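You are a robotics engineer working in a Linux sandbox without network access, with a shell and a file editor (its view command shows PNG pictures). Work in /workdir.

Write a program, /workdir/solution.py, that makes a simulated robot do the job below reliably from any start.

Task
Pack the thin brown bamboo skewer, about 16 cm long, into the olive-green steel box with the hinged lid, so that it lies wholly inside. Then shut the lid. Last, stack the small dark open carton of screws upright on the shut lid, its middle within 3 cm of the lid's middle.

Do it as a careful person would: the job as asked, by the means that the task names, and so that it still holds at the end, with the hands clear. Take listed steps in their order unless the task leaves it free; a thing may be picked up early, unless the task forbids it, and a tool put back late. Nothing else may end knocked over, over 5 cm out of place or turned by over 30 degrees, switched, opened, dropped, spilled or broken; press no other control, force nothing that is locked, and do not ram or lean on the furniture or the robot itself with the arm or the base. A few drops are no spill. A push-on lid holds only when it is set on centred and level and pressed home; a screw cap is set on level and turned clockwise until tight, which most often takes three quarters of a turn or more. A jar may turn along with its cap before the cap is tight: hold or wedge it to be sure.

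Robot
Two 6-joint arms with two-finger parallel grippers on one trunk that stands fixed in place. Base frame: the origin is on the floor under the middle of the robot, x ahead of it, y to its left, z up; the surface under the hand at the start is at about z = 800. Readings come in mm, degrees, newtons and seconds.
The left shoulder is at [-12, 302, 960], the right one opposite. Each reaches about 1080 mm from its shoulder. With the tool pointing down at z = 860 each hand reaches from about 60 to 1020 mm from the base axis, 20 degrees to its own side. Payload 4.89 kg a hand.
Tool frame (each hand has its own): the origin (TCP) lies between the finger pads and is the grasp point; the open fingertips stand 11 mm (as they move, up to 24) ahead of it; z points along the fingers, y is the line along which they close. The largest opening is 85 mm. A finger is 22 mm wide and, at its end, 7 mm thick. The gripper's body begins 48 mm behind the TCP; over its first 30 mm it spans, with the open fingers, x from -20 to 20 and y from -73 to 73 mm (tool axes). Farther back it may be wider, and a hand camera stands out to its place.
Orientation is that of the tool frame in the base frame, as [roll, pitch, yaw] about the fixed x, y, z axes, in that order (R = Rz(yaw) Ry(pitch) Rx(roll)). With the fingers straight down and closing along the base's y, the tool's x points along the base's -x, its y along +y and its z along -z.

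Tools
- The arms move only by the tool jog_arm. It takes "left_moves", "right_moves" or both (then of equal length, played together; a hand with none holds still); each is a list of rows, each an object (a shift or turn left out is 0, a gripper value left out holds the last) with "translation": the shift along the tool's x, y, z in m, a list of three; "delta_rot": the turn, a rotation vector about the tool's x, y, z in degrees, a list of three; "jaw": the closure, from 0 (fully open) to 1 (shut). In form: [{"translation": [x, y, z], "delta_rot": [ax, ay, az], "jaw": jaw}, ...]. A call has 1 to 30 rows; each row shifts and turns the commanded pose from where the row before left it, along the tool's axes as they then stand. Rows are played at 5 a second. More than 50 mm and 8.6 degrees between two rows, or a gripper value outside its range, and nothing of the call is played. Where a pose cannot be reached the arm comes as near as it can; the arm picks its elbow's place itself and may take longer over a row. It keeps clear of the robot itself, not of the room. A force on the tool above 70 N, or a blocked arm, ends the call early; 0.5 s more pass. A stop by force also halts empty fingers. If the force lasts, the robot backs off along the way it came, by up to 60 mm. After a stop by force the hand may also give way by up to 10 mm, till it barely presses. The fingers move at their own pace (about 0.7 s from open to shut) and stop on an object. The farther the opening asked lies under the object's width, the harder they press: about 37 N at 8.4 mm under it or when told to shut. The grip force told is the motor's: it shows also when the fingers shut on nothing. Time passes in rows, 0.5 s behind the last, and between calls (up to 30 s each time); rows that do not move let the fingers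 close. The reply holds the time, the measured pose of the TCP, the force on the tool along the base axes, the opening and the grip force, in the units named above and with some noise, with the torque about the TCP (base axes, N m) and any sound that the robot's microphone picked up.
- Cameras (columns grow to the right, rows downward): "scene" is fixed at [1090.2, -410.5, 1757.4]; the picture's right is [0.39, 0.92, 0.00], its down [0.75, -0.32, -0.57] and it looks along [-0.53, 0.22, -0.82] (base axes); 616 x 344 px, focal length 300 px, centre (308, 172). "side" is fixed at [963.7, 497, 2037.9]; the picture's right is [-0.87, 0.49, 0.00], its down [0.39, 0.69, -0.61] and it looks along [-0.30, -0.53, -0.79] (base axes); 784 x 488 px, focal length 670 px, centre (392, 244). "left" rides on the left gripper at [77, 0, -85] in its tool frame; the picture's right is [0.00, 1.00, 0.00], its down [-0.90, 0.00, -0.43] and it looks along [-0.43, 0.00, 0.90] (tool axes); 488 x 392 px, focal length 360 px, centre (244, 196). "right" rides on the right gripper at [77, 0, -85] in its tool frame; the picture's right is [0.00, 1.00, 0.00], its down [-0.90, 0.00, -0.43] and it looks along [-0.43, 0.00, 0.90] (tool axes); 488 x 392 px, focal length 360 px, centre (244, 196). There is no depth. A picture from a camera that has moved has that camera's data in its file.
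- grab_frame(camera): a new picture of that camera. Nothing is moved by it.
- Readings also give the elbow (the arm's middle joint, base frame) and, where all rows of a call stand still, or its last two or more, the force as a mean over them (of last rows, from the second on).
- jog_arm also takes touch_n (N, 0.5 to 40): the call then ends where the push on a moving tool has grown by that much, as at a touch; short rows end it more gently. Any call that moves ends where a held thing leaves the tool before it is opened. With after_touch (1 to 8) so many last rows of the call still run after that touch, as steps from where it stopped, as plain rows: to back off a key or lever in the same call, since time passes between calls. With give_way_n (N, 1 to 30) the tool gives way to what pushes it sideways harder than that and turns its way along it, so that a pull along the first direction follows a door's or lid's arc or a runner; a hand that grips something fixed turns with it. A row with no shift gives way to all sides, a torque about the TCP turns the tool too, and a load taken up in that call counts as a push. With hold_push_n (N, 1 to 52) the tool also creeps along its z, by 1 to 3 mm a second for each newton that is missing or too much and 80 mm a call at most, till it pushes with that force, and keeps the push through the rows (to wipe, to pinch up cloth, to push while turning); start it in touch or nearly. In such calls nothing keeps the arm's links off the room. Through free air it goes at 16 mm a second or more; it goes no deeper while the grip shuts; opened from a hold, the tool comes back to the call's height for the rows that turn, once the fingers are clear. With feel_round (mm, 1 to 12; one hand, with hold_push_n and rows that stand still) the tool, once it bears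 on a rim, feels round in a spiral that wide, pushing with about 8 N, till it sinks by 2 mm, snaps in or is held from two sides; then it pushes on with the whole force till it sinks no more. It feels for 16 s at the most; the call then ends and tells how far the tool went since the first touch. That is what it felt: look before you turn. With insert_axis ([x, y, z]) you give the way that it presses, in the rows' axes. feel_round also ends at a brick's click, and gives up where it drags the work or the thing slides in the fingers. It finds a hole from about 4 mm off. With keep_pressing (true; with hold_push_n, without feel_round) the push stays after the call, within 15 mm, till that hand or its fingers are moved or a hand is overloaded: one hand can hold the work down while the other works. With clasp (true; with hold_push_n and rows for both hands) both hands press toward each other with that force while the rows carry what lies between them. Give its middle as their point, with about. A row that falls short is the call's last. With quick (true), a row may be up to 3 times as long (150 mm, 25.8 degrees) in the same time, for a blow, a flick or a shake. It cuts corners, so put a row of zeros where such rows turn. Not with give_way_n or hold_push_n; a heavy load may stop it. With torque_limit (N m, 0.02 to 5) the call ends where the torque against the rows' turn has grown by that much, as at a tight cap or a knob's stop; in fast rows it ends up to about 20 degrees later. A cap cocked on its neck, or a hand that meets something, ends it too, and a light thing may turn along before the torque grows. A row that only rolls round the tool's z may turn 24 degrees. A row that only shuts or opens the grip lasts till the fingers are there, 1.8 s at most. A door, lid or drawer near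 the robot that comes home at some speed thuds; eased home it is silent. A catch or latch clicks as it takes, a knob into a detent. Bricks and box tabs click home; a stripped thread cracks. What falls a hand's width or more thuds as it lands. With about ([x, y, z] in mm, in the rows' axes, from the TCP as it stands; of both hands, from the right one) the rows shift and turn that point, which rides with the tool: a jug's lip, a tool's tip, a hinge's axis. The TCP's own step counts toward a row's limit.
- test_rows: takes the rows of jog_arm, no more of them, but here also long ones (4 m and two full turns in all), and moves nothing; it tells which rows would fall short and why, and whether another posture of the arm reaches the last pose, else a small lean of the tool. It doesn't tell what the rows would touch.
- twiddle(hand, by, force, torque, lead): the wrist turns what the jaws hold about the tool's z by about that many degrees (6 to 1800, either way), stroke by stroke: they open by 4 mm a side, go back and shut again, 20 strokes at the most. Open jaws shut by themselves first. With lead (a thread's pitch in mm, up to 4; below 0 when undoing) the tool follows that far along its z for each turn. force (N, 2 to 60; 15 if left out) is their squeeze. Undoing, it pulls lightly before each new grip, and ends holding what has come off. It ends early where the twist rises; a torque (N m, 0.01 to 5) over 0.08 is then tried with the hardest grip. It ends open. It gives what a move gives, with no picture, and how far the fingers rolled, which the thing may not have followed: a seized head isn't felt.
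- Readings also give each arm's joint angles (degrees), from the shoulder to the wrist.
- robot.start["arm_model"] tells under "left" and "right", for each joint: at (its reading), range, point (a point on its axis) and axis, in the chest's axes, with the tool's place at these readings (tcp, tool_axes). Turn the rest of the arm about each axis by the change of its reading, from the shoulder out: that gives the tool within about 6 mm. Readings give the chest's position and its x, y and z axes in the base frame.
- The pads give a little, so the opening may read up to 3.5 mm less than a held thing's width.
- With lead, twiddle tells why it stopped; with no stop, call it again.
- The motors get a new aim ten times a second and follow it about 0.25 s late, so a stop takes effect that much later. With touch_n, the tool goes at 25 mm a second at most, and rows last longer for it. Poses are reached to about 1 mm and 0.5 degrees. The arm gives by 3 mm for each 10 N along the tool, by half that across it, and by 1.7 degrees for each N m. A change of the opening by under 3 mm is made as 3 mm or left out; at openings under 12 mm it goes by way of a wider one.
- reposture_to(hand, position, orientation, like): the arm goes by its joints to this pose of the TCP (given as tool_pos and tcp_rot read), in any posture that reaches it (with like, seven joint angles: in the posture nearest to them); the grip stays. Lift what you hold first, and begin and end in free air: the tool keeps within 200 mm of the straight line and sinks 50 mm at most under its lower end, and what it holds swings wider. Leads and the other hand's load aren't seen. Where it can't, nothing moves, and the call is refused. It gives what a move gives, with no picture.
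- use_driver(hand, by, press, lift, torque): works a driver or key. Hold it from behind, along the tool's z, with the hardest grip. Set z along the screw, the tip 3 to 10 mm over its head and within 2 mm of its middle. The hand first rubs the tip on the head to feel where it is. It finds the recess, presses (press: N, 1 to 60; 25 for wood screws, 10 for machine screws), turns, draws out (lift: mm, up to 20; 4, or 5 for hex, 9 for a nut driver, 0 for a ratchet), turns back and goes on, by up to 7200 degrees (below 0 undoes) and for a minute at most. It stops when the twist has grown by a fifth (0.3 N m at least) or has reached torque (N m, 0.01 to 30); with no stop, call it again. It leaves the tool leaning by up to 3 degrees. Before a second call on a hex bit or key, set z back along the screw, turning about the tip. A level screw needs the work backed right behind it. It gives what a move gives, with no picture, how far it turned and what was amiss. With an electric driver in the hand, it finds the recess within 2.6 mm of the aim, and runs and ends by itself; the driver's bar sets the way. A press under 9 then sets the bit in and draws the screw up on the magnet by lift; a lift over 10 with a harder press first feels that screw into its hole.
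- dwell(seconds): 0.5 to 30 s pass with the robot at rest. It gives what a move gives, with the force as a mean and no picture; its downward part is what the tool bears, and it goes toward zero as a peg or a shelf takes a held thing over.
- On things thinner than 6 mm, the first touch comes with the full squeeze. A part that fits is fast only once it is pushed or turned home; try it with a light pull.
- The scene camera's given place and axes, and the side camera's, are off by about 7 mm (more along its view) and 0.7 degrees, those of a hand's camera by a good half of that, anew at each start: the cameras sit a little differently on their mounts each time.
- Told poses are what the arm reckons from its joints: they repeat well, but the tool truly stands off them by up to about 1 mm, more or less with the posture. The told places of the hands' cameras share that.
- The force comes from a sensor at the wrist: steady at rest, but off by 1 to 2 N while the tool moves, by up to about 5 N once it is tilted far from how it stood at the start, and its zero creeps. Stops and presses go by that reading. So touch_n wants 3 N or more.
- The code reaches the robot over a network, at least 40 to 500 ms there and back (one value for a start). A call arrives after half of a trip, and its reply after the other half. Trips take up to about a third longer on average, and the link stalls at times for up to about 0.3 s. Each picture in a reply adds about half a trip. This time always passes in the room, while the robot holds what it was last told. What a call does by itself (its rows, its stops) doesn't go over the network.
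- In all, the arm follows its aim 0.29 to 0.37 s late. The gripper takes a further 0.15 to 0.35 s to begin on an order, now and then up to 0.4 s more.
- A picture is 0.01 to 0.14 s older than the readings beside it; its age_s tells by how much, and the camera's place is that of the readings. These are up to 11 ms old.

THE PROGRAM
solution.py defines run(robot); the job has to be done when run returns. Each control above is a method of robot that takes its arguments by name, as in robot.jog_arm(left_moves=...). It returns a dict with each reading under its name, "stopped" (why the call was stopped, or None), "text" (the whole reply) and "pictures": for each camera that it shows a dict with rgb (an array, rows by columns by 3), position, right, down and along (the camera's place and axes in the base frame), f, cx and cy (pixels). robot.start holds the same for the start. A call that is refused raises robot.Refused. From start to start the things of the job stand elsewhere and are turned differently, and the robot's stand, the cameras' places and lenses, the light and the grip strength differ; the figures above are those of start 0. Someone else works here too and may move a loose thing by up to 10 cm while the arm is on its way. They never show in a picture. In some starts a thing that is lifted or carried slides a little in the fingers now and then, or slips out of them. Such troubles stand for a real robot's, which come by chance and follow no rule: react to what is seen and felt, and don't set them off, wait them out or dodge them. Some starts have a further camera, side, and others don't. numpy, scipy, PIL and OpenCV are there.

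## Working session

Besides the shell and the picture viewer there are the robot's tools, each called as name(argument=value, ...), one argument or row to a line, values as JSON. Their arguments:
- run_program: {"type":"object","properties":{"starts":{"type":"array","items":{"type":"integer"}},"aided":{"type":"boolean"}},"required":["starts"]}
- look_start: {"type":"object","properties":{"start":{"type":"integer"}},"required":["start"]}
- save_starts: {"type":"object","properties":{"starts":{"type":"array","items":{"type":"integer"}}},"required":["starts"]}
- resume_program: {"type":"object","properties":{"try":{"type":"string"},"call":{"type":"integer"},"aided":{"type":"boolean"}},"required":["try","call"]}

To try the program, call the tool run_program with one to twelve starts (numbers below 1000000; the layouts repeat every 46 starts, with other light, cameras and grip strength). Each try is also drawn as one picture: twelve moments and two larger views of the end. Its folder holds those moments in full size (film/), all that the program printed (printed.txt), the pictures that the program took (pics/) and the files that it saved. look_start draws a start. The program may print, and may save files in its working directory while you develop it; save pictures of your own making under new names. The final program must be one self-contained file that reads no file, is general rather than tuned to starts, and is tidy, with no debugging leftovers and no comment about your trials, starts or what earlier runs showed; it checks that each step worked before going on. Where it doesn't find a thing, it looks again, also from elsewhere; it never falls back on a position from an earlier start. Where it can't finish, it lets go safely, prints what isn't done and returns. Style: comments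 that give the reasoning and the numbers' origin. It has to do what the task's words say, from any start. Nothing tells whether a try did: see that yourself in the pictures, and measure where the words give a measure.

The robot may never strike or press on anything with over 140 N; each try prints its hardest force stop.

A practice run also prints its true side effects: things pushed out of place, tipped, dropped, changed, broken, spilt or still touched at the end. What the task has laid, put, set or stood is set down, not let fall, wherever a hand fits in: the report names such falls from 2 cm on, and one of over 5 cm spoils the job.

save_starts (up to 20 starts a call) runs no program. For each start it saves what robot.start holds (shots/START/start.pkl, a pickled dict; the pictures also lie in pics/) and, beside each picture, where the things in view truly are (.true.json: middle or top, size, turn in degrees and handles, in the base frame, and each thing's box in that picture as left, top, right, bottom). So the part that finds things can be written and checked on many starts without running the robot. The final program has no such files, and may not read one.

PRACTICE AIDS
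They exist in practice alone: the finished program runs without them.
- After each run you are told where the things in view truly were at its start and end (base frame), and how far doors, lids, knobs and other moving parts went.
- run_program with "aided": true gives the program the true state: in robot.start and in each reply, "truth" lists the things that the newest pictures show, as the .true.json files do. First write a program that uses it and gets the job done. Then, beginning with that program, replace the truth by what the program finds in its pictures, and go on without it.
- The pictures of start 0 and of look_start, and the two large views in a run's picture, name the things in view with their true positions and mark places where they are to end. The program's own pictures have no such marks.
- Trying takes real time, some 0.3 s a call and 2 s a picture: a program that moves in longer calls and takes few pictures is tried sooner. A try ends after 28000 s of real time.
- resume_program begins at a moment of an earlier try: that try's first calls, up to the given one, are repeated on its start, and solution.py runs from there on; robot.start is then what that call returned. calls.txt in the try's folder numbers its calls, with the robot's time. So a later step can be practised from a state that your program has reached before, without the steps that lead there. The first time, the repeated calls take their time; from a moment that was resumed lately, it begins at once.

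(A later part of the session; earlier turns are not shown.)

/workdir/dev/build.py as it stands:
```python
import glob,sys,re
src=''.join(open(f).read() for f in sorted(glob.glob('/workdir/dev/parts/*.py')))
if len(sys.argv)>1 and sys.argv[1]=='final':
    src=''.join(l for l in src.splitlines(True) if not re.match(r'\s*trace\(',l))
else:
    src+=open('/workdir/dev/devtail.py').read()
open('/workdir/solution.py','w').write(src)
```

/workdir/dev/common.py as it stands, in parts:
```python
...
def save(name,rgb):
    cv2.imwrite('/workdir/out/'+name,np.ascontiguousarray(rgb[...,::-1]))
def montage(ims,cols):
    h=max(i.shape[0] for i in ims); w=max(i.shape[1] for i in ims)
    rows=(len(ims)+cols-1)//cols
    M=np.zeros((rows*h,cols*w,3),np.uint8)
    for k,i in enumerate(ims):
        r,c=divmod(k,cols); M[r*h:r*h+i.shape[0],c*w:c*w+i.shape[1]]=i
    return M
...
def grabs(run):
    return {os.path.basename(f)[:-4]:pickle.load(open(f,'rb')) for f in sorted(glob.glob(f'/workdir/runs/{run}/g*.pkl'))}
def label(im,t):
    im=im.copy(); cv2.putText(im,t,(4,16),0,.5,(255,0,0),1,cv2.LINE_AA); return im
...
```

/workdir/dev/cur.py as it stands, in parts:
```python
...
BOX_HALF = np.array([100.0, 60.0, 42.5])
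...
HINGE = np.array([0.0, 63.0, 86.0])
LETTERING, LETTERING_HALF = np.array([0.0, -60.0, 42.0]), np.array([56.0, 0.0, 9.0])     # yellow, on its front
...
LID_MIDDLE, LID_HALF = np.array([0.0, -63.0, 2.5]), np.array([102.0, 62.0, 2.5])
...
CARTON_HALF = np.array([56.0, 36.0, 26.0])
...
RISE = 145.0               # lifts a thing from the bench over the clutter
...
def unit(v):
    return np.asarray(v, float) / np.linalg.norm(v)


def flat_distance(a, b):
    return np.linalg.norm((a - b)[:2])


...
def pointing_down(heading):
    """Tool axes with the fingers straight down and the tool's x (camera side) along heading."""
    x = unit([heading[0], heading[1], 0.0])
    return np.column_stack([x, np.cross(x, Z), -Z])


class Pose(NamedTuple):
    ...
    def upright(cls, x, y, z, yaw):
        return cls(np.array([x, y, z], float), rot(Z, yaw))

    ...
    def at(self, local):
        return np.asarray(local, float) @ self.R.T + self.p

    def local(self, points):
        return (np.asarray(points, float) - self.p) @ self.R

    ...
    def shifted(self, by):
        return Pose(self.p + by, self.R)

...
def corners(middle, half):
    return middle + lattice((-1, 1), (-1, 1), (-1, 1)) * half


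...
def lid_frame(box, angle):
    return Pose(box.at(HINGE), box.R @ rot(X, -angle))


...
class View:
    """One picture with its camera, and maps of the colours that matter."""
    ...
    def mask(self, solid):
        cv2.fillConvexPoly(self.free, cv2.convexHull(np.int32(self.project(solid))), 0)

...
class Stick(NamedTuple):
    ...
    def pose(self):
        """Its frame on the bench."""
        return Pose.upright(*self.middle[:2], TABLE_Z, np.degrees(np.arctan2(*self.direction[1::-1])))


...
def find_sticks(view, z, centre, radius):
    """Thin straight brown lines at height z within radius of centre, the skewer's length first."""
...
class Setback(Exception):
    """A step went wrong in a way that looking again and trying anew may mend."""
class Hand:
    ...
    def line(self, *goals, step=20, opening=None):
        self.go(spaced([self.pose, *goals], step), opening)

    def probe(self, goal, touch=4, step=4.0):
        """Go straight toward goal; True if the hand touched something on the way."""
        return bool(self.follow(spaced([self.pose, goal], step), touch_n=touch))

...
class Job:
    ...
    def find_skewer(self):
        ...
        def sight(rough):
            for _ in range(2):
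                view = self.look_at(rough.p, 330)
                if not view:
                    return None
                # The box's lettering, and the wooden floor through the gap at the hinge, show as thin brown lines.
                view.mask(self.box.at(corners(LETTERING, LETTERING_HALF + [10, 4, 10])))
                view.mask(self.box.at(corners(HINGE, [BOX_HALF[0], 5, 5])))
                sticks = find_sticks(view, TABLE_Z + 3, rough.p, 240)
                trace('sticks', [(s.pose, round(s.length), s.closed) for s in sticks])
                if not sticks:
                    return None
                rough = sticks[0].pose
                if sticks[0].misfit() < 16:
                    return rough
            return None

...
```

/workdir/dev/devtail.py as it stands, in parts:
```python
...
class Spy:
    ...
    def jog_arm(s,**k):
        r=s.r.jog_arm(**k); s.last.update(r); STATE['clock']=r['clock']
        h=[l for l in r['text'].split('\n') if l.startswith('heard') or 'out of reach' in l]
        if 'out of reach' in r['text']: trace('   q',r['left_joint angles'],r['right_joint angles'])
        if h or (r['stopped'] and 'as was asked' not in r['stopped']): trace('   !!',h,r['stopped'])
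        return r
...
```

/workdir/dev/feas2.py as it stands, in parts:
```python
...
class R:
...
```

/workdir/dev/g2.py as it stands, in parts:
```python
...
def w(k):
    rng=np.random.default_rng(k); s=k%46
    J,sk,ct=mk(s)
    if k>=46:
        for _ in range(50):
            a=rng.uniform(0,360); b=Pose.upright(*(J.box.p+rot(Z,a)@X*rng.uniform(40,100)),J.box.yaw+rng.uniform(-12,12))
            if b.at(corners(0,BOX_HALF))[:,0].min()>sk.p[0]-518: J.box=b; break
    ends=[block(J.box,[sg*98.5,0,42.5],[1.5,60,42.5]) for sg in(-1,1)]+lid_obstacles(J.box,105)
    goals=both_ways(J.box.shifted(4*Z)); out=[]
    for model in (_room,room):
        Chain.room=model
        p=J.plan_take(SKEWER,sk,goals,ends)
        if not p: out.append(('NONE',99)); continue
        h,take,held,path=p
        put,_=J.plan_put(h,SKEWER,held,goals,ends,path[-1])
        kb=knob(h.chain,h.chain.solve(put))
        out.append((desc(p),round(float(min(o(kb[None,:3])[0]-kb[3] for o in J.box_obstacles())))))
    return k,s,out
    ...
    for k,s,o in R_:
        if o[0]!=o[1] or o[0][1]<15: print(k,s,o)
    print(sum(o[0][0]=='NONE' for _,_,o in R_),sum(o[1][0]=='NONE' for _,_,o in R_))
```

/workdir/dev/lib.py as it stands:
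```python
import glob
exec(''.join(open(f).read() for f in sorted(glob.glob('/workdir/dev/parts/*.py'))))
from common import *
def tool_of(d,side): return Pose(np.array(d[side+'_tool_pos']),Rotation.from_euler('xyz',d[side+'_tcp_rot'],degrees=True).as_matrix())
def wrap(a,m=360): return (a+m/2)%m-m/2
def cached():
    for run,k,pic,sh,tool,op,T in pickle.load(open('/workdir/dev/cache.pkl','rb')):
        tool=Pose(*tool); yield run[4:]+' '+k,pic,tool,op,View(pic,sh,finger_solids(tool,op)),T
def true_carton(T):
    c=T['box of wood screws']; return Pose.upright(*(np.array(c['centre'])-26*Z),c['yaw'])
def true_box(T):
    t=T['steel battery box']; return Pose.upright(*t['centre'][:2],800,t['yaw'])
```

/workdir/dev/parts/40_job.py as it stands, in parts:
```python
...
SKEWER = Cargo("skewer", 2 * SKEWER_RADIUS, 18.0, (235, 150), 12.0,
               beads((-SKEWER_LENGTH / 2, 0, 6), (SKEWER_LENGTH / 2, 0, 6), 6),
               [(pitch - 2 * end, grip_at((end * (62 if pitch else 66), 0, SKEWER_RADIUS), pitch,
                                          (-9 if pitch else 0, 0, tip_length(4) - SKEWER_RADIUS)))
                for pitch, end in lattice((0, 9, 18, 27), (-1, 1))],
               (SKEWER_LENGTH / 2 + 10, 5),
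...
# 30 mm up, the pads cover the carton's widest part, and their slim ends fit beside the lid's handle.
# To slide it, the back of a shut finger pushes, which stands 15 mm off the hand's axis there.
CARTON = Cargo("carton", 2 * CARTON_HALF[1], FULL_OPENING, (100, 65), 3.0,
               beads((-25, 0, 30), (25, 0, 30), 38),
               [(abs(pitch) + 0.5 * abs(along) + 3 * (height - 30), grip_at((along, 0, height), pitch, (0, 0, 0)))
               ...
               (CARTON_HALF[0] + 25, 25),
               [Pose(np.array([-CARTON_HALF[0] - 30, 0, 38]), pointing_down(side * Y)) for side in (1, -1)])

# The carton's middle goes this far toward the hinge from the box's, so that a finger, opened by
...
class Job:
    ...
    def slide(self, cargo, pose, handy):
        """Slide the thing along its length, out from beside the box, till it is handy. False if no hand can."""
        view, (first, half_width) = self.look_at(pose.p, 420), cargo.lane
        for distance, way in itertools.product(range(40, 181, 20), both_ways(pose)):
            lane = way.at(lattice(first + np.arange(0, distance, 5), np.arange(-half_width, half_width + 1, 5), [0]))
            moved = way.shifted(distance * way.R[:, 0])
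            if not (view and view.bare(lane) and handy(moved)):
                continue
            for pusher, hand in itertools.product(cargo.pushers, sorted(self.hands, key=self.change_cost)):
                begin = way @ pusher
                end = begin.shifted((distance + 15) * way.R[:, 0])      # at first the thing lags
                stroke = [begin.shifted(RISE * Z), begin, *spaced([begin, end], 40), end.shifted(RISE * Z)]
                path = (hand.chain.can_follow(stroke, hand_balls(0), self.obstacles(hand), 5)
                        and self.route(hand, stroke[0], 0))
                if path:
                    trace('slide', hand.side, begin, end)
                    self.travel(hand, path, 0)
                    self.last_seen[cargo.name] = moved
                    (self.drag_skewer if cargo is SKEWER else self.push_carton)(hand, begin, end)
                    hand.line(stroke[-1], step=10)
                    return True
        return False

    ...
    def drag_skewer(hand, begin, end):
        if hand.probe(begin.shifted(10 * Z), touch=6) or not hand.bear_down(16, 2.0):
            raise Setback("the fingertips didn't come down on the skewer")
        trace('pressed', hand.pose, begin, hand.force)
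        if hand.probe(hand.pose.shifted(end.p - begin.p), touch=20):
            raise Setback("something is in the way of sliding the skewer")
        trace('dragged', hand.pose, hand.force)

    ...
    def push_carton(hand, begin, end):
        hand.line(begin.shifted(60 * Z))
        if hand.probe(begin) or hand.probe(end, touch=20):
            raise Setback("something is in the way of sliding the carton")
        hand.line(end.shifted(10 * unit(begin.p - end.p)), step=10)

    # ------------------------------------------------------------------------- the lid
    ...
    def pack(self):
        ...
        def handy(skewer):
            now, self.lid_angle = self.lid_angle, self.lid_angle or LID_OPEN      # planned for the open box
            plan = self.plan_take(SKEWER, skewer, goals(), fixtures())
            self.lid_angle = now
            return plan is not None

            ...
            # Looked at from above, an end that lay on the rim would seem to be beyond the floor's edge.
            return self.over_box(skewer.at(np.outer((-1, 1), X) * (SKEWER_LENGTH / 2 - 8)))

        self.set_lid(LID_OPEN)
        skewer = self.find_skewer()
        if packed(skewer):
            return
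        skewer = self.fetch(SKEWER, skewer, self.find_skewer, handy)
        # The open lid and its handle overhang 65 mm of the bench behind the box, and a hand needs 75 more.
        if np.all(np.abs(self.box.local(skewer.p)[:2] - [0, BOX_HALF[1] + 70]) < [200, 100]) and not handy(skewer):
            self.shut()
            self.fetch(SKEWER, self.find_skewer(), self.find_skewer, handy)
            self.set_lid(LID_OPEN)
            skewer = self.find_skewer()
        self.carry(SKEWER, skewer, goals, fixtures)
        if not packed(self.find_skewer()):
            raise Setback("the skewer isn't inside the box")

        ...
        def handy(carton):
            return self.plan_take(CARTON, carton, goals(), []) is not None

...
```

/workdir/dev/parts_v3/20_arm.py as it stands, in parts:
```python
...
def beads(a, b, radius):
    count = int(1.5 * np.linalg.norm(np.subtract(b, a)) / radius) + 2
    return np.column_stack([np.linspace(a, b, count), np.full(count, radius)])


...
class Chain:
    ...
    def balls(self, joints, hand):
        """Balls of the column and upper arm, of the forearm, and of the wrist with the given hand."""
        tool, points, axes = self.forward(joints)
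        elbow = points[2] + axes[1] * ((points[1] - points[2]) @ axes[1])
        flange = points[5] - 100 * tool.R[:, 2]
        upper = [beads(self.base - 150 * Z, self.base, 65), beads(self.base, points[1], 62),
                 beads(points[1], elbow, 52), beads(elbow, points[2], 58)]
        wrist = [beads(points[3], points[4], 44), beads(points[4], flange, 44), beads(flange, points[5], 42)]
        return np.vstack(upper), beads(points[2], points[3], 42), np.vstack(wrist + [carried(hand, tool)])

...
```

```bash
cd /workdir/dev; cat ed.py; cat > /tmp/e.py <<'EOF'
def sub(f,a,b):
    s=open(f).read(); assert s.count(a)==1,(s.count(a),a); open(f,'w').write(s.replace(a,b))
A='/workdir/dev/parts/20_arm.py'; J='/workdir/dev/parts/40_job.py'
sub(A,'''        wrist = [beads(points[3], points[4], 44), beads(points[4], flange, 44), beads(flange, points[5], 42)]
''','''        blunt = points[3] + 20 * unit(points[3] - points[2])       # the forearm's end juts past its joint
        wrist = [beads(blunt, points[3], 50), beads(points[3], points[4], 44), beads(points[4], flange, 44),
                 beads(flange, points[5], 42)]
''')
sub(J,'''                end = begin.shifted((distance + 15) * way.R[:, 0])      # at first the thing lags
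''','''                end = begin.shifted((distance + PUSH_GAP) * way.R[:, 0])
''')
sub(J,'''                    self.last_seen[cargo.name] = moved
                    (self.drag_skewer if cargo is SKEWER else self.push_carton)(hand, begin, end)
                    hand.line(stroke[-1], step=10)
''','''                    (self.drag_skewer if cargo is SKEWER else self.push_carton)(hand, begin, end)
                    self.last_seen[cargo.name] = moved
                    hand.line(hand.pose.shifted(RISE * Z), step=10)
''')
sub(J,'''        if hand.probe(hand.pose.shifted(end.p - begin.p), touch=20):
            raise Setback("something is in the way of sliding the skewer")
''','''        # A jolt may end the stroke early; the next look tells how far the skewer has come.
        hand.probe(hand.pose.shifted(end.p - begin.p), touch=20)
''')
sub(J,'''        hand.line(end.shifted(10 * unit(begin.p - end.p)), step=10)
''','''        hand.line(end.shifted(10 * unit(begin.p - end.p)), step=10)       # off its wall before rising
''')
sub(J,'''# To slide it, the back of a shut finger pushes, which stands 15 mm off the hand's axis there.
''','''# To slide it, the back of a shut finger pushes, which stands 15 mm off the hand's axis there.
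PUSH_GAP = 15.0            # between that finger and the carton as the hand comes down
''')
sub(J,'''               [Pose(np.array([-CARTON_HALF[0] - 30, 0, 38]), pointing_down(side * Y)) for side in (1, -1)])
''','''               [Pose(np.array([-CARTON_HALF[0] - PUSH_GAP - 15, 0, 38]), pointing_down(side * Y)) for side in (1, -1)])
''')
sub(J,'''        # The open lid and its handle overhang 65 mm of the bench behind the box, and a hand needs 75 more.
        if np.all(np.abs(self.box.local(skewer.p)[:2] - [0, BOX_HALF[1] + 70]) < [200, 100]) and not handy(skewer):
''','''        # Behind the box the open lid bars the way: it reaches 125 mm from the middle, and a wrist needs 150 more.
        if self.box.local(skewer.p)[1] > 0 and flat_distance(skewer.p, self.box.p) < 275 and not handy(skewer):
''')
sub('/workdir/dev/devtail.py',"if l.startswith('heard') or 'out of reach' in l]","if l.startswith('heard') or 'out of reach' in l or 'lean' in l]")
EOF
python3 /tmp/e.py; awk 'length>120{print FILENAME": "FNR": "length}' parts/*; sed -i 's/^    for model in (_room,room):/    for model in (_room,):/; s/if o\[0\]!=o\[1\] or o\[0\]\[1\]<15/if o[0][1]<15/; s/,sum(o\[1\]\[0\]==.NONE. for _,_,o in R_))/)/' g2.py; python3 g2.py; python3 build.py
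```

```text
def sub(part,*pairs):
    import glob
    p=glob.glob('/workdir/dev/parts/%s*'%part)[0]; s=open(p).read()
    for a,b in zip(pairs[::2],pairs[1::2]):
        assert s.count(a)==1,(s.count(a),a)
        s=s.replace(a,b)
    open(p,'w').write(s)
def between(part,a,b,new):
    import glob
    p=glob.glob('/workdir/dev/parts/%s*'%part)[0]; s=open(p).read()
    assert s.count(a)==1,(s.count(a),a)
    i=s.index(a); j=s.index(b,i+1)
    open(p,'w').write(s[:i]+new+s[j:])
54 8 [('r pitch 0 along 66 z 24', 11)]
82 36 [('r pitch 0 along 66 z 24', 14)]
107 15 [('l pitch 9 along -56 z 25', 14)]
34
```

run_program(
  starts=[50628,56234,30,59800,59847,59894],
  aided=true,
)

```text
start 50628: the program ran to its end; ended at 319 s after 141 calls; force stops 0; side effects: none; picture: runs/060_start50628/film.png
truly, at the start (base frame, mm): long bamboo skewer middle [896.0, -34.0, 802.0], turned -51.0 degrees; steel battery box middle [570.0, 123.0, 842.0], turned -81.0 degrees; battery box lid middle [652.0, 136.0, 949.0], turned to 105.0 degrees (shut 0.0, open 105.0); box of wood screws middle [446.0, 81.0, 826.0], turned -90.0 degrees; flight battery middle [685.0, 300.0, 814.0], turned -90.0 degrees
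truly, at the end (base frame, mm): long bamboo skewer middle [570.0, 128.0, 806.0], turned -81.0 degrees; steel battery box middle [570.0, 125.0, 842.0], turned -81.0 degrees; battery box lid middle [567.0, 125.0, 890.0], turned to -0.0 degrees (shut 0.0, open 105.0); box of wood screws middle [589.0, 127.0, 917.0], turned -81.0 degrees
truly, parts that move: battery box lid turns from 0 (shut) to 105 (open) degrees: 105 at the start, -0 to 105 on the way, -0 at the end; front left motor turns from 0 (shut) to 360 (open) degrees: -0 at the start, -0 to -0 on the way, -0 at the end; rear left motor turns from 0 (shut) to 360 (open) degrees: 0 at the start, 0 to 0 on the way, 0 at the end; flight camera turns from 0 (shut) to 50 (open) degrees: 17 at the start, 17 to 17 on the way, 17 at the end; pitch stick turns from -26 (shut) to 26 (open) degrees: 0 at the start, 0 to 0 on the way, 0 at the end; quadcopter battery connector turns from -10 (shut) to 60 (open) degrees: -0 at the start, -0 to -0 on the way, -0 at the end
Setback: what the hand held has slipped out.
Setback: what the hand held has slipped out.
Setback: a finger met something beside the carton.
Done: the skewer is packed, the lid shut and the carton stacked on it.

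start 56234: the program ran to its end; ended at 251 s after 105 calls; force stops 0; side effects: none; picture: runs/060_start56234/film.png
truly, at the start (base frame, mm): long bamboo skewer middle [896.0, -34.0, 802.0], turned -51.0 degrees; steel battery box middle [491.0, 230.0, 842.0], turned -74.0 degrees; battery box lid middle [571.0, 252.0, 949.0], turned to 105.0 degrees (shut 0.0, open 105.0); box of wood screws middle [491.0, -143.0, 826.0], turned -90.0 degrees; flight battery middle [685.0, 300.0, 814.0], turned -90.0 degrees
truly, at the end (base frame, mm): long bamboo skewer middle [494.0, 230.0, 806.0], turned 106.0 degrees; steel battery box middle [493.0, 230.0, 842.0], turned -74.0 degrees; battery box lid middle [491.0, 229.0, 890.0], turned to -0.0 degrees (shut 0.0, open 105.0); box of wood screws middle [510.0, 235.0, 917.0], turned -74.0 degrees
truly, parts that move: battery box lid turns from 0 (shut) to 105 (open) degrees: 105 at the start, -0 to 105 on the way, -0 at the end; front left motor turns from 0 (shut) to 360 (open) degrees: -0 at the start, -0 to -0 on the way, -0 at the end; rear left motor turns from 0 (shut) to 360 (open) degrees: 0 at the start, 0 to 0 on the way, 0 at the end; flight camera turns from 0 (shut) to 50 (open) degrees: 17 at the start, 17 to 17 on the way, 17 at the end; arming switch slides from 0 (shut) to 10 (open) mm: 0 at the start, 0 to 0 on the way, 0 at the end; front right motor turns from 0 (shut) to 360 (open) degrees: -0 at the start, -0 to -0 on the way, -0 at the end; quadcopter battery connector turns from -10 (shut) to 60 (open) degrees: -0 at the start, -0 to -0 on the way, -0 at the end
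Setback: what the hand held has slipped out.
Setback: what the hand held has slipped out.
Done: the skewer is packed, the lid shut and the carton stacked on it.

start 30: the program ran to its end; ended at 194 s after 68 calls; force stops 0; side effects: none; picture: runs/060_start30/film.png
truly, at the start (base frame, mm): long bamboo skewer middle [896.0, -34.0, 802.0], turned -51.0 degrees; steel battery box middle [527.0, 434.0, 842.0], turned -10.0 degrees; battery box lid middle [542.0, 516.0, 949.0], turned to 105.0 degrees (shut 0.0, open 105.0); box of wood screws middle [495.0, -47.0, 826.0], turned -90.0 degrees; beeper switch middle [679.0, 610.0, 840.0], slid to 0.0 (shut 0.0, open 10.0); arming switch middle [679.0, 520.0, 840.0], slid to 0.0 (shut 0.0, open 10.0); throttle stick middle [714.0, 603.0, 849.0], turned to -26.0 degrees (shut -26.0, open 26.0); pitch stick middle [723.0, 517.0, 851.0], turned to 0.0 degrees (shut -26.0, open 26.0); radio power switch middle [727.0, 565.0, 840.0], slid to 0.0 (shut 0.0, open 10.0)
truly, at the end (base frame, mm): long bamboo skewer middle [527.0, 432.0, 806.0], turned -10.0 degrees; steel battery box middle [527.0, 433.0, 842.0], turned -10.0 degrees; battery box lid middle [527.0, 430.0, 890.0], turned to -0.0 degrees (shut 0.0, open 105.0); box of wood screws middle [530.0, 449.0, 917.0], turned -11.0 degrees
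truly, parts that move: battery box lid turns from 0 (shut) to 105 (open) degrees: 105 at the start, -0 to 105 on the way, -0 at the end; beeper switch slides from 0 (shut) to 10 (open) mm: 0 at the start, 0 to 0 on the way, 0 at the end; arming switch slides from 0 (shut) to 10 (open) mm: 0 at the start, 0 to 0 on the way, 0 at the end; throttle stick turns from -26 (shut) to 26 (open) degrees: -26 at the start, -26 to -26 on the way, -26 at the end; pitch stick turns from -26 (shut) to 26 (open) degrees: 0 at the start, 0 to 0 on the way, 0 at the end; radio power switch slides from 0 (shut) to 10 (open) mm: 0 at the start, 0 to 0 on the way, 0 at the end; front left motor turns from 0 (shut) to 360 (open) degrees: -0 at the start, -0 to -0 on the way, -0 at the end; flight camera turns from 0 (shut) to 50 (open) degrees: 17 at the start, 17 to 17 on the way, 17 at the end
Done: the skewer is packed, the lid shut and the carton stacked on it.

start 59800: the program ran to its end; ended at 157 s after 68 calls; force stops 0; side effects: none; picture: runs/060_start59800/film.png
truly, at the start (base frame, mm): long bamboo skewer middle [946.0, -134.0, 802.0], turned -51.0 degrees; steel battery box middle [526.0, -63.0, 842.0], turned 159.0 degrees; battery box lid middle [496.0, -141.0, 949.0], turned to 105.0 degrees (shut 0.0, open 105.0); box of wood screws middle [487.0, -240.0, 826.0], turned -90.0 degrees
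truly, at the end (base frame, mm): long bamboo skewer middle [525.0, -62.0, 806.0], turned -20.0 degrees; steel battery box middle [525.0, -63.0, 842.0], turned 159.0 degrees; battery box lid middle [525.0, -60.0, 890.0], turned to -0.0 degrees (shut 0.0, open 105.0); box of wood screws middle [517.0, -77.0, 917.0], turned 159.0 degrees; anticlockwise spare propeller middle [480.0, -560.0, 803.0], turned -96.0 degrees; marker pen middle [480.0, 760.0, 809.0], turned -80.0 degrees
truly, parts that move: battery box lid turns from 0 (shut) to 105 (open) degrees: 105 at the start, -0 to 105 on the way, -0 at the end; front left motor turns from 0 (shut) to 360 (open) degrees: -0 at the start, -0 to -0 on the way, -0 at the end; rear left motor turns from 0 (shut) to 360 (open) degrees: 0 at the start, 0 to 0 on the way, 0 at the end; charger go key slides from 0 (shut) to 2 (open) mm: -0 at the start, -0 to -0 on the way, -0 at the end; charger end key slides from 0 (shut) to 2 (open) mm: -0 at the start, -0 to -0 on the way, -0 at the end; charger mode dial turns from 0 (shut) to 120 (open) degrees: 120 at the start, 120 to 120 on the way, 120 at the end; flight camera turns from 0 (shut) to 50 (open) degrees: 17 at the start, 17 to 17 on the way, 17 at the end
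Done: the skewer is packed, the lid shut and the carton stacked on it.

start 59847: the program ran to its end; ended at 237 s after 100 calls; force stops 0; side effects: none; picture: runs/060_start59847/film.png
truly, at the start (base frame, mm): long bamboo skewer middle [896.0, -134.0, 802.0], turned -51.0 degrees; steel battery box middle [466.0, 106.0, 842.0], turned 122.0 degrees; battery box lid middle [396.0, 62.0, 949.0], turned to 105.0 degrees (shut 0.0, open 105.0); box of wood screws middle [508.0, -159.0, 826.0], turned -90.0 degrees; arming switch middle [679.0, 420.0, 840.0], slid to 0.0 (shut 0.0, open 10.0); pitch stick middle [723.0, 417.0, 851.0], turned to 0.0 degrees (shut -26.0, open 26.0); flight battery middle [685.0, 200.0, 814.0], turned -90.0 degrees; printed servo horn middle [797.0, -206.0, 803.0], turned 180.0 degrees
truly, at the end (base frame, mm): long bamboo skewer middle [465.0, 107.0, 806.0], turned 122.0 degrees; steel battery box middle [466.0, 106.0, 842.0], turned 122.0 degrees; battery box lid middle [468.0, 107.0, 890.0], turned to -0.0 degrees (shut 0.0, open 105.0); box of wood screws middle [450.0, 100.0, 917.0], turned -57.0 degrees; anticlockwise spare propeller middle [430.0, -560.0, 803.0], turned -96.0 degrees; clockwise spare propeller middle [490.0, -560.0, 803.0], turned -78.0 degrees; marker pen middle [430.0, 760.0, 809.0], turned -80.0 degrees
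truly, parts that move: battery box lid turns from 0 (shut) to 105 (open) degrees: 105 at the start, -0 to 105 on the way, -0 at the end; arming switch slides from 0 (shut) to 10 (open) mm: 0 at the start, 0 to 0 on the way, 0 at the end; pitch stick turns from -26 (shut) to 26 (open) degrees: 0 at the start, 0 to 0 on the way, 0 at the end; front left motor turns from 0 (shut) to 360 (open) degrees: -0 at the start, -0 to -0 on the way, -0 at the end; flight camera turns from 0 (shut) to 50 (open) degrees: 17 at the start, 17 to 17 on the way, 17 at the end; throttle stick turns from -26 (shut) to 26 (open) degrees: -26 at the start, -26 to -26 on the way, -26 at the end
Setback: what the hand held has slipped out.
Setback: what the hand held has slipped out.
Done: the skewer is packed, the lid shut and the carton stacked on it.

start 59894: the program ran to its end; ended at 174 s after 71 calls; force stops 0; side effects: none; picture: runs/060_start59894/film.png
truly, at the start (base frame, mm): long bamboo skewer middle [896.0, -134.0, 802.0], turned -51.0 degrees; steel battery box middle [445.0, 48.0, 842.0], turned 103.0 degrees; battery box lid middle [364.0, 29.0, 949.0], turned to 105.0 degrees (shut 0.0, open 105.0); box of wood screws middle [434.0, -147.0, 826.0], turned -90.0 degrees
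truly, at the end (base frame, mm): long bamboo skewer middle [444.0, 48.0, 806.0], turned -76.0 degrees; steel battery box middle [444.0, 48.0, 842.0], turned 104.0 degrees; battery box lid middle [446.0, 48.0, 890.0], turned to -0.0 degrees (shut 0.0, open 105.0); box of wood screws middle [426.0, 45.0, 917.0], turned 104.0 degrees; anticlockwise spare propeller middle [430.0, -560.0, 803.0], turned -96.0 degrees; clockwise spare propeller middle [490.0, -560.0, 803.0], turned -78.0 degrees; marker pen middle [430.0, 760.0, 809.0], turned -80.0 degrees
truly, parts that move: battery box lid turns from 0 (shut) to 105 (open) degrees: 105 at the start, -0 to 105 on the way, -0 at the end; front left motor turns from 0 (shut) to 360 (open) degrees: -0 at the start, -0 to -0 on the way, -0 at the end; flight camera turns from 0 (shut) to 50 (open) degrees: 17 at the start, 17 to 17 on the way, 17 at the end
Done: the skewer is packed, the lid shut and the carton stacked on it.
```

```bash
cd /workdir; grep -H -i lean runs/060_*/log.txt; for s in 50628 56234; do echo "== $s"; grep -v -E "^\S*\s*(box|refit|sticks)" runs/060_start$s/log.txt | cut -c1-190; done
```

```text
== 50628
6.3   pic 0 left sk [896.0, -34.0, 802.0] -51.0 box [570.0, 123.0, 842.0] -81.0 lid [652.0, 136.0, 949.0] 105.0 ct [446.0, 81.0, 826.0] -90.0
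10.5   pic 1 left sk [896.0, -34.0, 802.0] -51.0 box [570.0, 123.0, 842.0] -81.0 lid [652.0, 136.0, 949.0] 105.0 ct [446.0, 81.0, 826.0] -90.0
10.5 take left (857.5 13.4 824.8|-180 0 129.3) (66.0 0.0 24.8|180 0 0.0)
18.7   pic 2 left sk [896.0, -34.0, 802.0] -51.0 box [570.0, 123.0, 842.0] -81.0 lid [652.0, 136.0, 949.0] 105.0 ct [446.0, 81.0, 826.0] -90.0
18.7 last [[(894.1 -30.5 800.0|0 0 -50.7) 140.00 [True False]]]
31.0 width 4.00
34.4    !! [] stopped in row 8 (left hand): the held thing left the tool; the commanded pose is now the measured one
41.4   pic 3 left sk [876.0, -24.0, 802.0] -48.0 box [570.0, 123.0, 842.0] -81.0 lid [652.0, 136.0, 949.0] 105.0 ct [446.0, 81.0, 826.0] -90.0
45.4   pic 4 left sk [876.0, -24.0, 802.0] -48.0 box [570.0, 123.0, 842.0] -81.0 lid [652.0, 136.0, 949.0] 105.0 ct [446.0, 81.0, 826.0] -90.0
45.4 take left (835.0 20.8 824.8|180 0 -47.8) (-66.0 0.0 24.8|180 0 0.0)
55.2   pic 5 left sk [876.0, -24.0, 802.0] -48.0 box [570.0, 123.0, 842.0] -81.0 lid [652.0, 136.0, 949.0] 105.0 ct [446.0, 81.0, 826.0] -90.0
55.2 last [[(861.7 -7.1 800.0|0 0 -47.8) 102.00 [True False]]]
66.6 width 4.00
74.8   pic 6 left sk [565.0, 162.0, 1039.0] -82.0 box [570.0, 123.0, 842.0] -81.0 lid [652.0, 136.0, 949.0] 105.0 ct [446.0, 81.0, 826.0] -90.0
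83.7 touch (561.5 187.9 829.7|-180 0 -81.4) (560.7 187.2 828.8|180 0 -81.5)
99.6   pic 7 left sk [570.0, 125.0, 806.0] -81.0 box [570.0, 123.0, 842.0] -81.0 lid [652.0, 136.0, 949.0] 105.0 ct [446.0, 81.0, 826.0] -90.0
101.3   pic 8 left sk [570.0, 125.0, 806.0] -81.0 box [570.0, 123.0, 842.0] -81.0 lid [652.0, 136.0, 949.0] 105.0 ct [446.0, 81.0, 826.0] -90.0
101.3 swing left [1 30 0 15]
111.9   pic 9 left sk [570.0, 125.0, 806.0] -81.0 box [570.0, 123.0, 842.0] -81.0 lid [652.0, 136.0, 949.0] 105.0 ct [446.0, 81.0, 826.0] -90.0
111.9    test every row is in reach
117.6 width 8.00 [ 1.4  1.  -0.7]
131.6 swung (529.7 121.2 930.5|-179 -15 -81.6) (530.5 121.0 932.0|180 -15 -81.5) [0.4 0.  0.8]
136.4   pic 10 left sk [570.0, 127.0, 806.0] -81.0 box [569.0, 125.0, 842.0] -81.0 lid [567.0, 125.0, 890.0] -0.0 ct [446.0, 81.0, 826.0] -90.0
140.8   pic 11 left sk [570.0, 127.0, 806.0] -81.0 box [569.0, 125.0, 842.0] -81.0 lid [567.0, 125.0, 890.0] -0.0 ct [446.0, 81.0, 826.0] -90.0
140.8 carton [[(445.9 79.8 800.0|0 0 -90.0) 0.99] [(362.3 13.0 891.0|0 0 -2.3) 0.00]]
143.3   pic 12 left sk [570.0, 127.0, 806.0] -81.0 box [569.0, 125.0, 842.0] -81.0 lid [567.0, 125.0, 890.0] -0.0 ct [446.0, 81.0, 826.0] -90.0
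143.3 slide left (445.9 165.8 838.0|-180 0 -180.0) (445.9 110.8 838.0|-180 0 -180.0)
163.2   pic 13 left sk [570.0, 127.0, 806.0] -81.0 box [569.0, 125.0, 842.0] -81.0 lid [567.0, 125.0, 890.0] -0.0 ct [447.0, 44.0, 826.0] -90.0
163.2 carton [[(446.2 43.2 800.0|0 0 -90.1) 0.96] [(445.5 42.4 891.0|0 0 9.5) 0.00]]
163.2 take left (446.1 23.2 830.0|-180 12 -90.1) (20.0 0.0 30.0|180 12 0.0)
169.5   pic 14 left sk [570.0, 127.0, 806.0] -81.0 box [569.0, 125.0, 842.0] -81.0 lid [567.0, 125.0, 890.0] -0.0 ct [447.0, 44.0, 826.0] -90.0
169.5 last (445.9 43.4 800.0|0 0 -89.5) 1.00
178.5 width 72.00
181.4    !! [] stopped in row 5 (left hand): the held thing left the tool; the commanded pose is now the measured one
193.8   pic 15 left sk [570.0, 127.0, 806.0] -81.0 box [569.0, 125.0, 842.0] -81.0 lid [567.0, 125.0, 890.0] -0.0 ct [447.0, 43.0, 826.0] -89.0
199.0   pic 16 left sk [570.0, 127.0, 806.0] -81.0 box [569.0, 125.0, 842.0] -81.0 lid [567.0, 125.0, 890.0] -0.0 ct [447.0, 43.0, 826.0] -89.0
199.0 carton [[(446.6 42.2 800.0|0 0 -89.1) 0.99] [(361.8 49.6 891.0|0 0 -1.5) 0.00]]
199.0 take right (446.9 22.2 830.0|180 12 -89.1) (20.0 0.0 30.0|180 12 0.0)
211.2   pic 17 right sk [570.0, 127.0, 806.0] -81.0 box [569.0, 125.0, 842.0] -81.0 lid [567.0, 125.0, 890.0] -0.0 ct [447.0, 43.0, 826.0] -89.0
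211.2 last (447.1 43.5 800.0|0 0 -88.5) 0.99
225.0   pic 18 right sk [570.0, 128.0, 806.0] -81.0 box [570.0, 125.0, 842.0] -81.0 lid [567.0, 125.0, 890.0] -0.0 ct [447.0, 43.0, 826.0] -89.0
234.0   pic 19 right sk [570.0, 128.0, 806.0] -81.0 box [570.0, 125.0, 842.0] -81.0 lid [567.0, 125.0, 890.0] -0.0 ct [447.0, 43.0, 826.0] -89.0
234.0 carton [[(446.4 43.9 800.0|0 0 -88.7) 1.00] [(384.4 2.8 891.0|0 0 -2.3) 0.00]]
240.3   pic 20 right sk [570.0, 128.0, 806.0] -81.0 box [570.0, 125.0, 842.0] -81.0 lid [567.0, 125.0, 890.0] -0.0 ct [447.0, 43.0, 826.0] -89.0
240.3 slide right (444.4 129.8 838.0|180 0 -178.7) (445.7 74.8 838.0|180 0 -178.7)
262.7   pic 21 right sk [570.0, 128.0, 806.0] -81.0 box [570.0, 125.0, 842.0] -81.0 lid [567.0, 125.0, 890.0] -0.0 ct [447.0, 8.0, 826.0] -90.0
262.7 carton [[(445.2 8.0 800.0|0 0 -89.2) 1.00] [(435.1 11.9 891.0|0 0 1.1) 0.00]]
262.7 take right (445.5 -12.0 830.0|180 0 -89.2) (20.0 0.0 30.0|180 0 0.0)
268.2   pic 22 right sk [570.0, 128.0, 806.0] -81.0 box [570.0, 125.0, 842.0] -81.0 lid [567.0, 125.0, 890.0] -0.0 ct [447.0, 8.0, 826.0] -90.0
268.2 last (446.2 9.1 800.0|0 0 -89.1) 1.00
276.9 width 72.00
282.8   pic 23 right sk [570.0, 128.0, 806.0] -81.0 box [570.0, 125.0, 842.0] -81.0 lid [567.0, 125.0, 890.0] -0.0 ct [588.0, 113.0, 1015.0] -81.0
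299.6 touch (590.6 108.9 921.9|180 0 -81.2) (590.7 108.7 921.0|180 0 -81.4)
309.6   pic 24 right sk [570.0, 128.0, 806.0] -81.0 box [570.0, 125.0, 842.0] -81.0 lid [567.0, 125.0, 890.0] -0.0 ct [589.0, 127.0, 917.0] -81.0
309.6 carton [[(606.1 92.3 800.0|0 0 -80.0) 0.00] [(587.1 125.0 891.0|0 0 -81.7) 0.92]]
313.8   pic 25 right sk [570.0, 128.0, 806.0] -81.0 box [570.0, 125.0, 842.0] -81.0 lid [567.0, 125.0, 890.0] -0.0 ct [589.0, 127.0, 917.0] -81.0
318.5 cpu 20.87
== 56234
6.2   pic 0 left sk [896.0, -34.0, 802.0] -51.0 box [491.0, 230.0, 842.0] -74.0 lid [571.0, 252.0, 949.0] 105.0 ct [491.0, -143.0, 826.0] -90.0
11.2   pic 1 left sk [896.0, -34.0, 802.0] -51.0 box [491.0, 230.0, 842.0] -74.0 lid [571.0, 252.0, 949.0] 105.0 ct [491.0, -143.0, 826.0] -90.0
11.2 take left (855.3 12.9 824.8|-180 0 129.6) (66.0 0.0 24.8|180 0 0.0)
19.7   pic 2 left sk [896.0, -34.0, 802.0] -51.0 box [491.0, 230.0, 842.0] -74.0 lid [571.0, 252.0, 949.0] 105.0 ct [491.0, -143.0, 826.0] -90.0
19.7 last [[(891.1 -28.2 800.0|0 0 -50.4) 134.00 [True False]]]
31.0 width 4.10
33.3    !! [] stopped in row 1 (left hand): the held thing left the tool; the commanded pose is now the measured one
41.4   pic 3 left sk [896.0, -33.0, 802.0] -50.0 box [491.0, 230.0, 842.0] -74.0 lid [571.0, 252.0, 949.0] 105.0 ct [491.0, -143.0, 826.0] -90.0
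46.0   pic 4 left sk [896.0, -33.0, 802.0] -50.0 box [491.0, 230.0, 842.0] -74.0 lid [571.0, 252.0, 949.0] 105.0 ct [491.0, -143.0, 826.0] -90.0
46.0 take left (854.6 13.5 824.8|180 0 -50.0) (-66.0 0.0 24.8|180 0 0.0)
56.5   pic 5 left sk [896.0, -33.0, 802.0] -50.0 box [491.0, 230.0, 842.0] -74.0 lid [571.0, 252.0, 949.0] 105.0 ct [491.0, -143.0, 826.0] -90.0
56.5 last [[(875.2 -7.9 800.0|0 0 -50.0) 84.00 [True False]]]
73.0 width 4.10
76.6    !! [] stopped in row 8 (left hand): the held thing left the tool; the commanded pose is now the measured one
87.3   pic 6 left sk [874.0, -21.0, 802.0] -47.0 box [491.0, 230.0, 842.0] -74.0 lid [571.0, 252.0, 949.0] 105.0 ct [491.0, -143.0, 826.0] -90.0
92.3   pic 7 left sk [874.0, -21.0, 802.0] -47.0 box [491.0, 230.0, 842.0] -74.0 lid [571.0, 252.0, 949.0] 105.0 ct [491.0, -143.0, 826.0] -90.0
92.3 take right (831.3 23.3 824.8|180 0 132.8) (66.0 0.0 24.8|180 0 0.0)
109.2   pic 8 right sk [874.0, -21.0, 802.0] -47.0 box [491.0, 230.0, 842.0] -74.0 lid [571.0, 252.0, 949.0] 105.0 ct [491.0, -143.0, 826.0] -90.0
109.2 last [[(871.4 -17.6 800.0|0 0 -47.2) 137.00 [True False]]]
121.6 width 4.30
131.8   pic 9 right sk [497.0, 197.0, 1041.0] 106.0 box [491.0, 230.0, 842.0] -74.0 lid [571.0, 252.0, 949.0] 105.0 ct [491.0, -143.0, 826.0] -90.0
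144.8 touch (509.9 169.5 830.1|-180 -0 -74.4) (509.6 170.8 828.8|180 0 -74.4)
157.9   pic 10 right sk [493.0, 230.0, 806.0] 106.0 box [492.0, 230.0, 842.0] -74.0 lid [572.0, 253.0, 949.0] 105.0 ct [491.0, -143.0, 826.0] -90.0
159.8   pic 11 right sk [493.0, 230.0, 806.0] 106.0 box [492.0, 230.0, 842.0] -74.0 lid [572.0, 253.0, 949.0] 105.0 ct [491.0, -143.0, 826.0] -90.0
159.8 swing left [1 30 0 0]
172.3   pic 12 left sk [493.0, 230.0, 806.0] 106.0 box [492.0, 230.0, 842.0] -74.0 lid [572.0, 253.0, 949.0] 105.0 ct [491.0, -143.0, 826.0] -90.0
172.3    test every row is in reach
178.9 width 7.90 [-0.7 -0.3  3. ]
193.8 swung (454.4 217.6 928.7|-179 0 -73.6) (454.8 217.9 932.5|180 0 -73.7) [-0.3 -0.3  2.2]
199.6   pic 13 left sk [494.0, 230.0, 806.0] 106.0 box [493.0, 230.0, 842.0] -74.0 lid [491.0, 229.0, 890.0] -0.0 ct [491.0, -143.0, 826.0] -90.0
205.1   pic 14 left sk [494.0, 230.0, 806.0] 106.0 box [493.0, 230.0, 842.0] -74.0 lid [491.0, 229.0, 890.0] -0.0 ct [491.0, -143.0, 826.0] -90.0
205.1 carton [[(490.4 -143.6 800.0|0 0 -89.5) 0.97] [(469.9 -155.9 891.0|0 0 1.4) 0.00]]
205.1 take left (490.4 -143.6 830.0|180 0 -89.5) (0.0 0.0 30.0|180 0 0.0)
209.2   pic 15 left sk [494.0, 230.0, 806.0] 106.0 box [493.0, 230.0, 842.0] -74.0 lid [491.0, 229.0, 890.0] -0.0 ct [491.0, -143.0, 826.0] -90.0
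209.2 last (490.2 -143.6 800.0|0 0 -89.5) 0.99
218.3 width 72.00
225.3   pic 16 left sk [494.0, 230.0, 806.0] 106.0 box [493.0, 230.0, 842.0] -74.0 lid [491.0, 229.0, 890.0] -0.0 ct [521.0, 202.0, 1012.0] -74.0
234.5 touch (510.4 234.4 926.2|180 0 -73.6) (509.6 233.9 921.0|180 0 -73.5)
240.4   pic 17 left sk [494.0, 230.0, 806.0] 106.0 box [493.0, 230.0, 842.0] -74.0 lid [491.0, 229.0, 890.0] -0.0 ct [510.0, 235.0, 917.0] -74.0
240.4 carton [[(504.8 269.0 800.0|0 0 16.8) 0.00] [(509.7 234.3 891.0|0 0 -73.0) 0.92]]
245.6   pic 18 left sk [494.0, 230.0, 806.0] 106.0 box [493.0, 230.0, 842.0] -74.0 lid [491.0, 229.0, 890.0] -0.0 ct [510.0, 235.0, 917.0] -74.0
251.3 cpu 12.76
```

```bash
cd /workdir/dev; python3 - <<'EOF'
from ed import *
sub('40','''                # The box's lettering, and the wooden floor through the gap at the hinge, show as thin brown lines.
''','''                # The lettering on front and lid, and the wooden floor through the hinge's gap, look like sticks.
''','''                view.mask(self.box.at(corners(HINGE, [BOX_HALF[0], 5, 5])))
''','''                view.mask(lid_frame(self.box, self.lid_angle).at(corners(LID_MIDDLE, LID_HALF + [0, 6, 5])))
''')
EOF
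cat > g3.py <<'EOF'
from lib import *
ims=[]
for run,ks in (('060_start50628',(7,10)),('060_start56234',(10,)),('054_start13',(4,5)),('054_start6',(4,5,8)),('054_start16',(4,))):
    G=grabs(run)
    for name,d in G.items():
        if int(name[1:3]) not in ks: continue
        side=name[4:]; pic=d['pictures'][side]; T={t['name']:t for t in d['truth']}
        if 'steel battery box' not in T: continue
        b=T['steel battery box']; box=Pose.upright(*b['centre'][:2],800,b['yaw']); ang=T['battery box lid']['now']
        v=View(pic); before=find_sticks(v,803,box.p,300)
        v.mask(box.at(corners(LETTERING, LETTERING_HALF + [10, 4, 10]))); v.mask(lid_frame(box,ang).at(corners(LID_MIDDLE, LID_HALF + [0, 6, 5])))
        after=find_sticks(v,803,box.p,300)
        print(run,name,[(round(s.length),s.closed) for s in before],'->',[(round(s.length),s.closed) for s in after])
        im=pic['rgb'].copy(); cs,_=cv2.findContours(np.uint8(v.free<.5),cv2.RETR_LIST,cv2.CHAIN_APPROX_SIMPLE); cv2.drawContours(im,cs,-1,(255,0,255),1)
        ims.append(label(im,run+name))
save('m.png',montage(ims,3))
EOF
python3 g3.py
```

```text
060_start50628 g07_left [(148, (True, True)), (99, (True, True))] -> [(148, (True, True)), (92, (True, False))]
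060_start50628 g10_left [(101, (True, True))] -> [(101, (True, True))]
060_start56234 g10_right [(156, (True, True))] -> [(156, (True, True))]
054_start13 g04_left [(142, (True, True))] -> [(142, (True, True))]
054_start13 g05_left [(142, (True, True))] -> [(142, (True, True))]
054_start6 g04_right [(146, (True, True))] -> [(146, (True, True))]
054_start6 g05_right [(141, (True, False))] -> [(141, (True, False))]
054_start6 g08_right [(142, (True, True))] -> [(142, (True, True))]
054_start16 g04_left [(151, (True, True)), (126, (True, True))] -> [(151, (True, True))]
```

View /workdir/out/m.png

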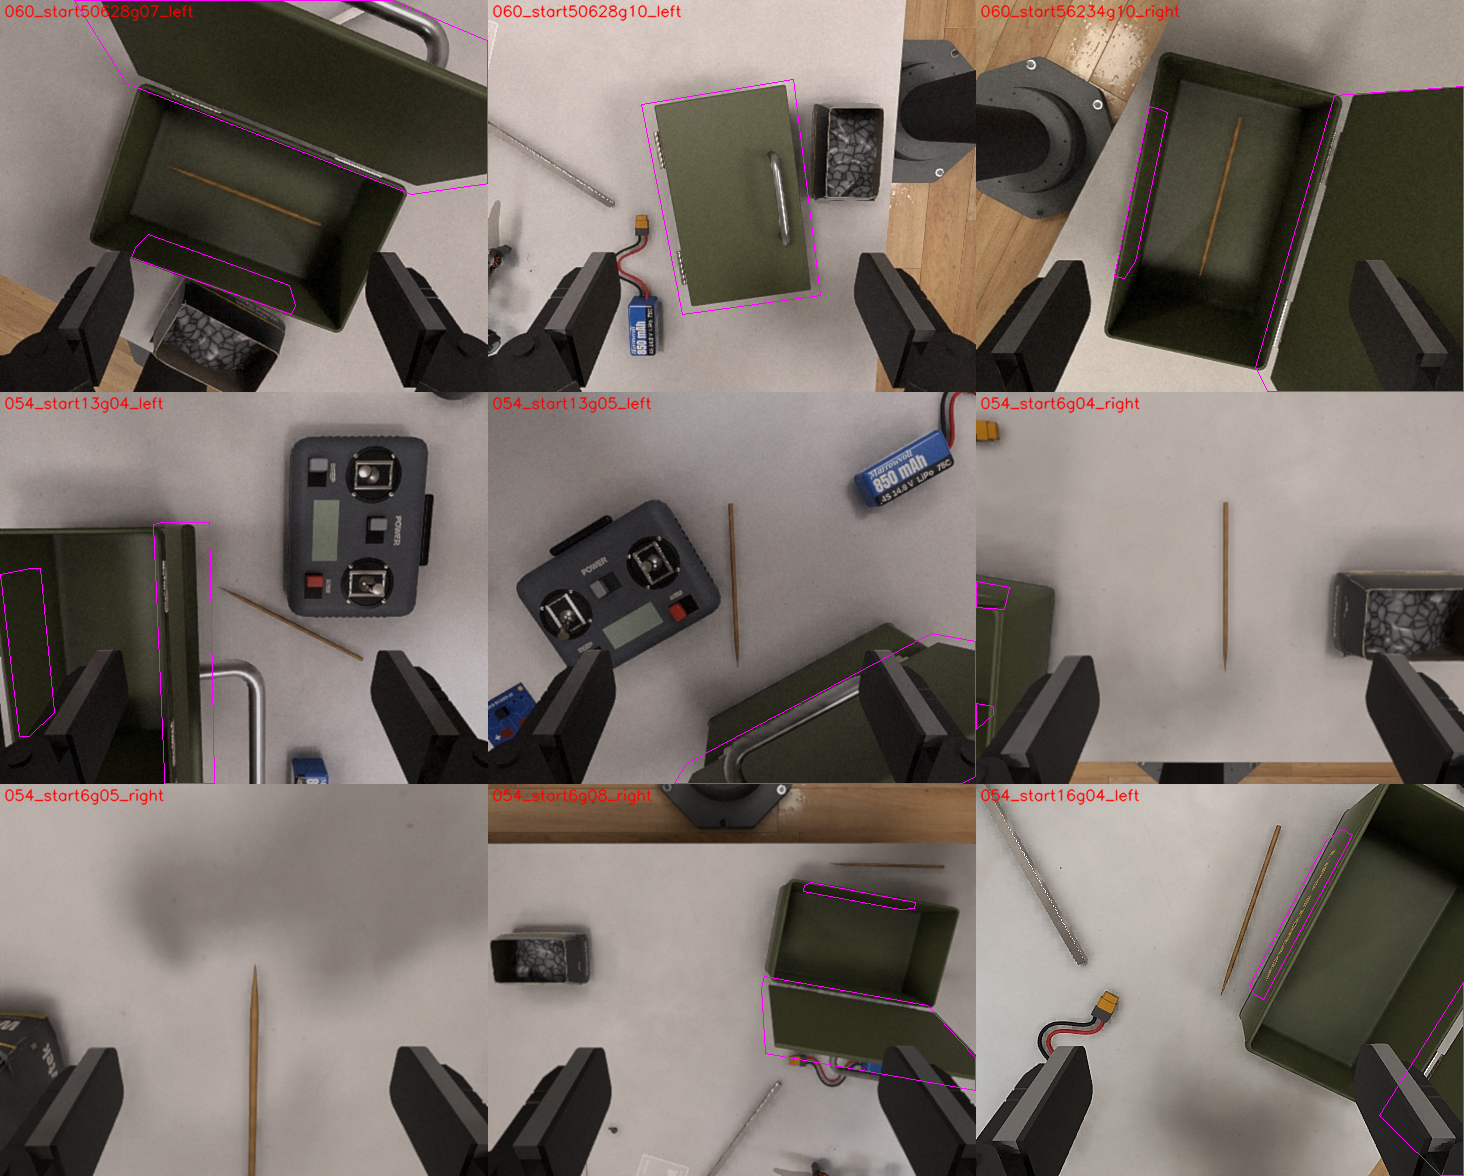

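```bash
cd /workdir/dev; python3 - <<'EOF'
from ed import *
sub('40','''                # The lettering on front and lid, and the wooden floor through the hinge's gap, look like sticks.
''','''                # The box's lettering, and the wooden floor through the gap at the hinge, show as thin brown lines.
''','''                view.mask(lid_frame(self.box, self.lid_angle).at(corners(LID_MIDDLE, LID_HALF + [0, 6, 5])))
''','''                view.mask(self.box.at(corners(HINGE, [BOX_HALF[0], 5, 5])))
''')
EOF
python3 build.py final; cp ../solution.py final_v4.py; rm -rf parts_v4; cp -r parts parts_v4; cd ..; python3 -m pyflakes solution.py 2>&1 | head; awk 'length>120' solution.py; grep -n -E "trace\(|open\(|pickle|truth|INJECT" solution.py; wc -l solution.py; diff dev/final_v3.py solution.py | grep -c '^[<>]'; python3 -c "
print([ (61000+47*k) for k in range(46)]); print([(61000+47*k)%46 for k in range(46)])"; ls runs | grep -c start61
```

```text
python3.13: No module named pyflakes
1497 solution.py
157
[61000, 61047, 61094, 61141, 61188, 61235, 61282, 61329, 61376, 61423, 61470, 61517, 61564, 61611, 61658, 61705, 61752, 61799, 61846, 61893, 61940, 61987, 62034, 62081, 62128, 62175, 62222, 62269, 62316, 62363, 62410, 62457, 62504, 62551, 62598, 62645, 62692, 62739, 62786, 62833, 62880, 62927, 62974, 63021, 63068, 63115]
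[4, 5, 6, 7, 8, 9, 10, 11, 12, 13, 14, 15, 16, 17, 18, 19, 20, 21, 22, 23, 24, 25, 26, 27, 28, 29, 30, 31, 32, 33, 34, 35, 36, 37, 38, 39, 40, 41, 42, 43, 44, 45, 0, 1, 2, 3]
0
```

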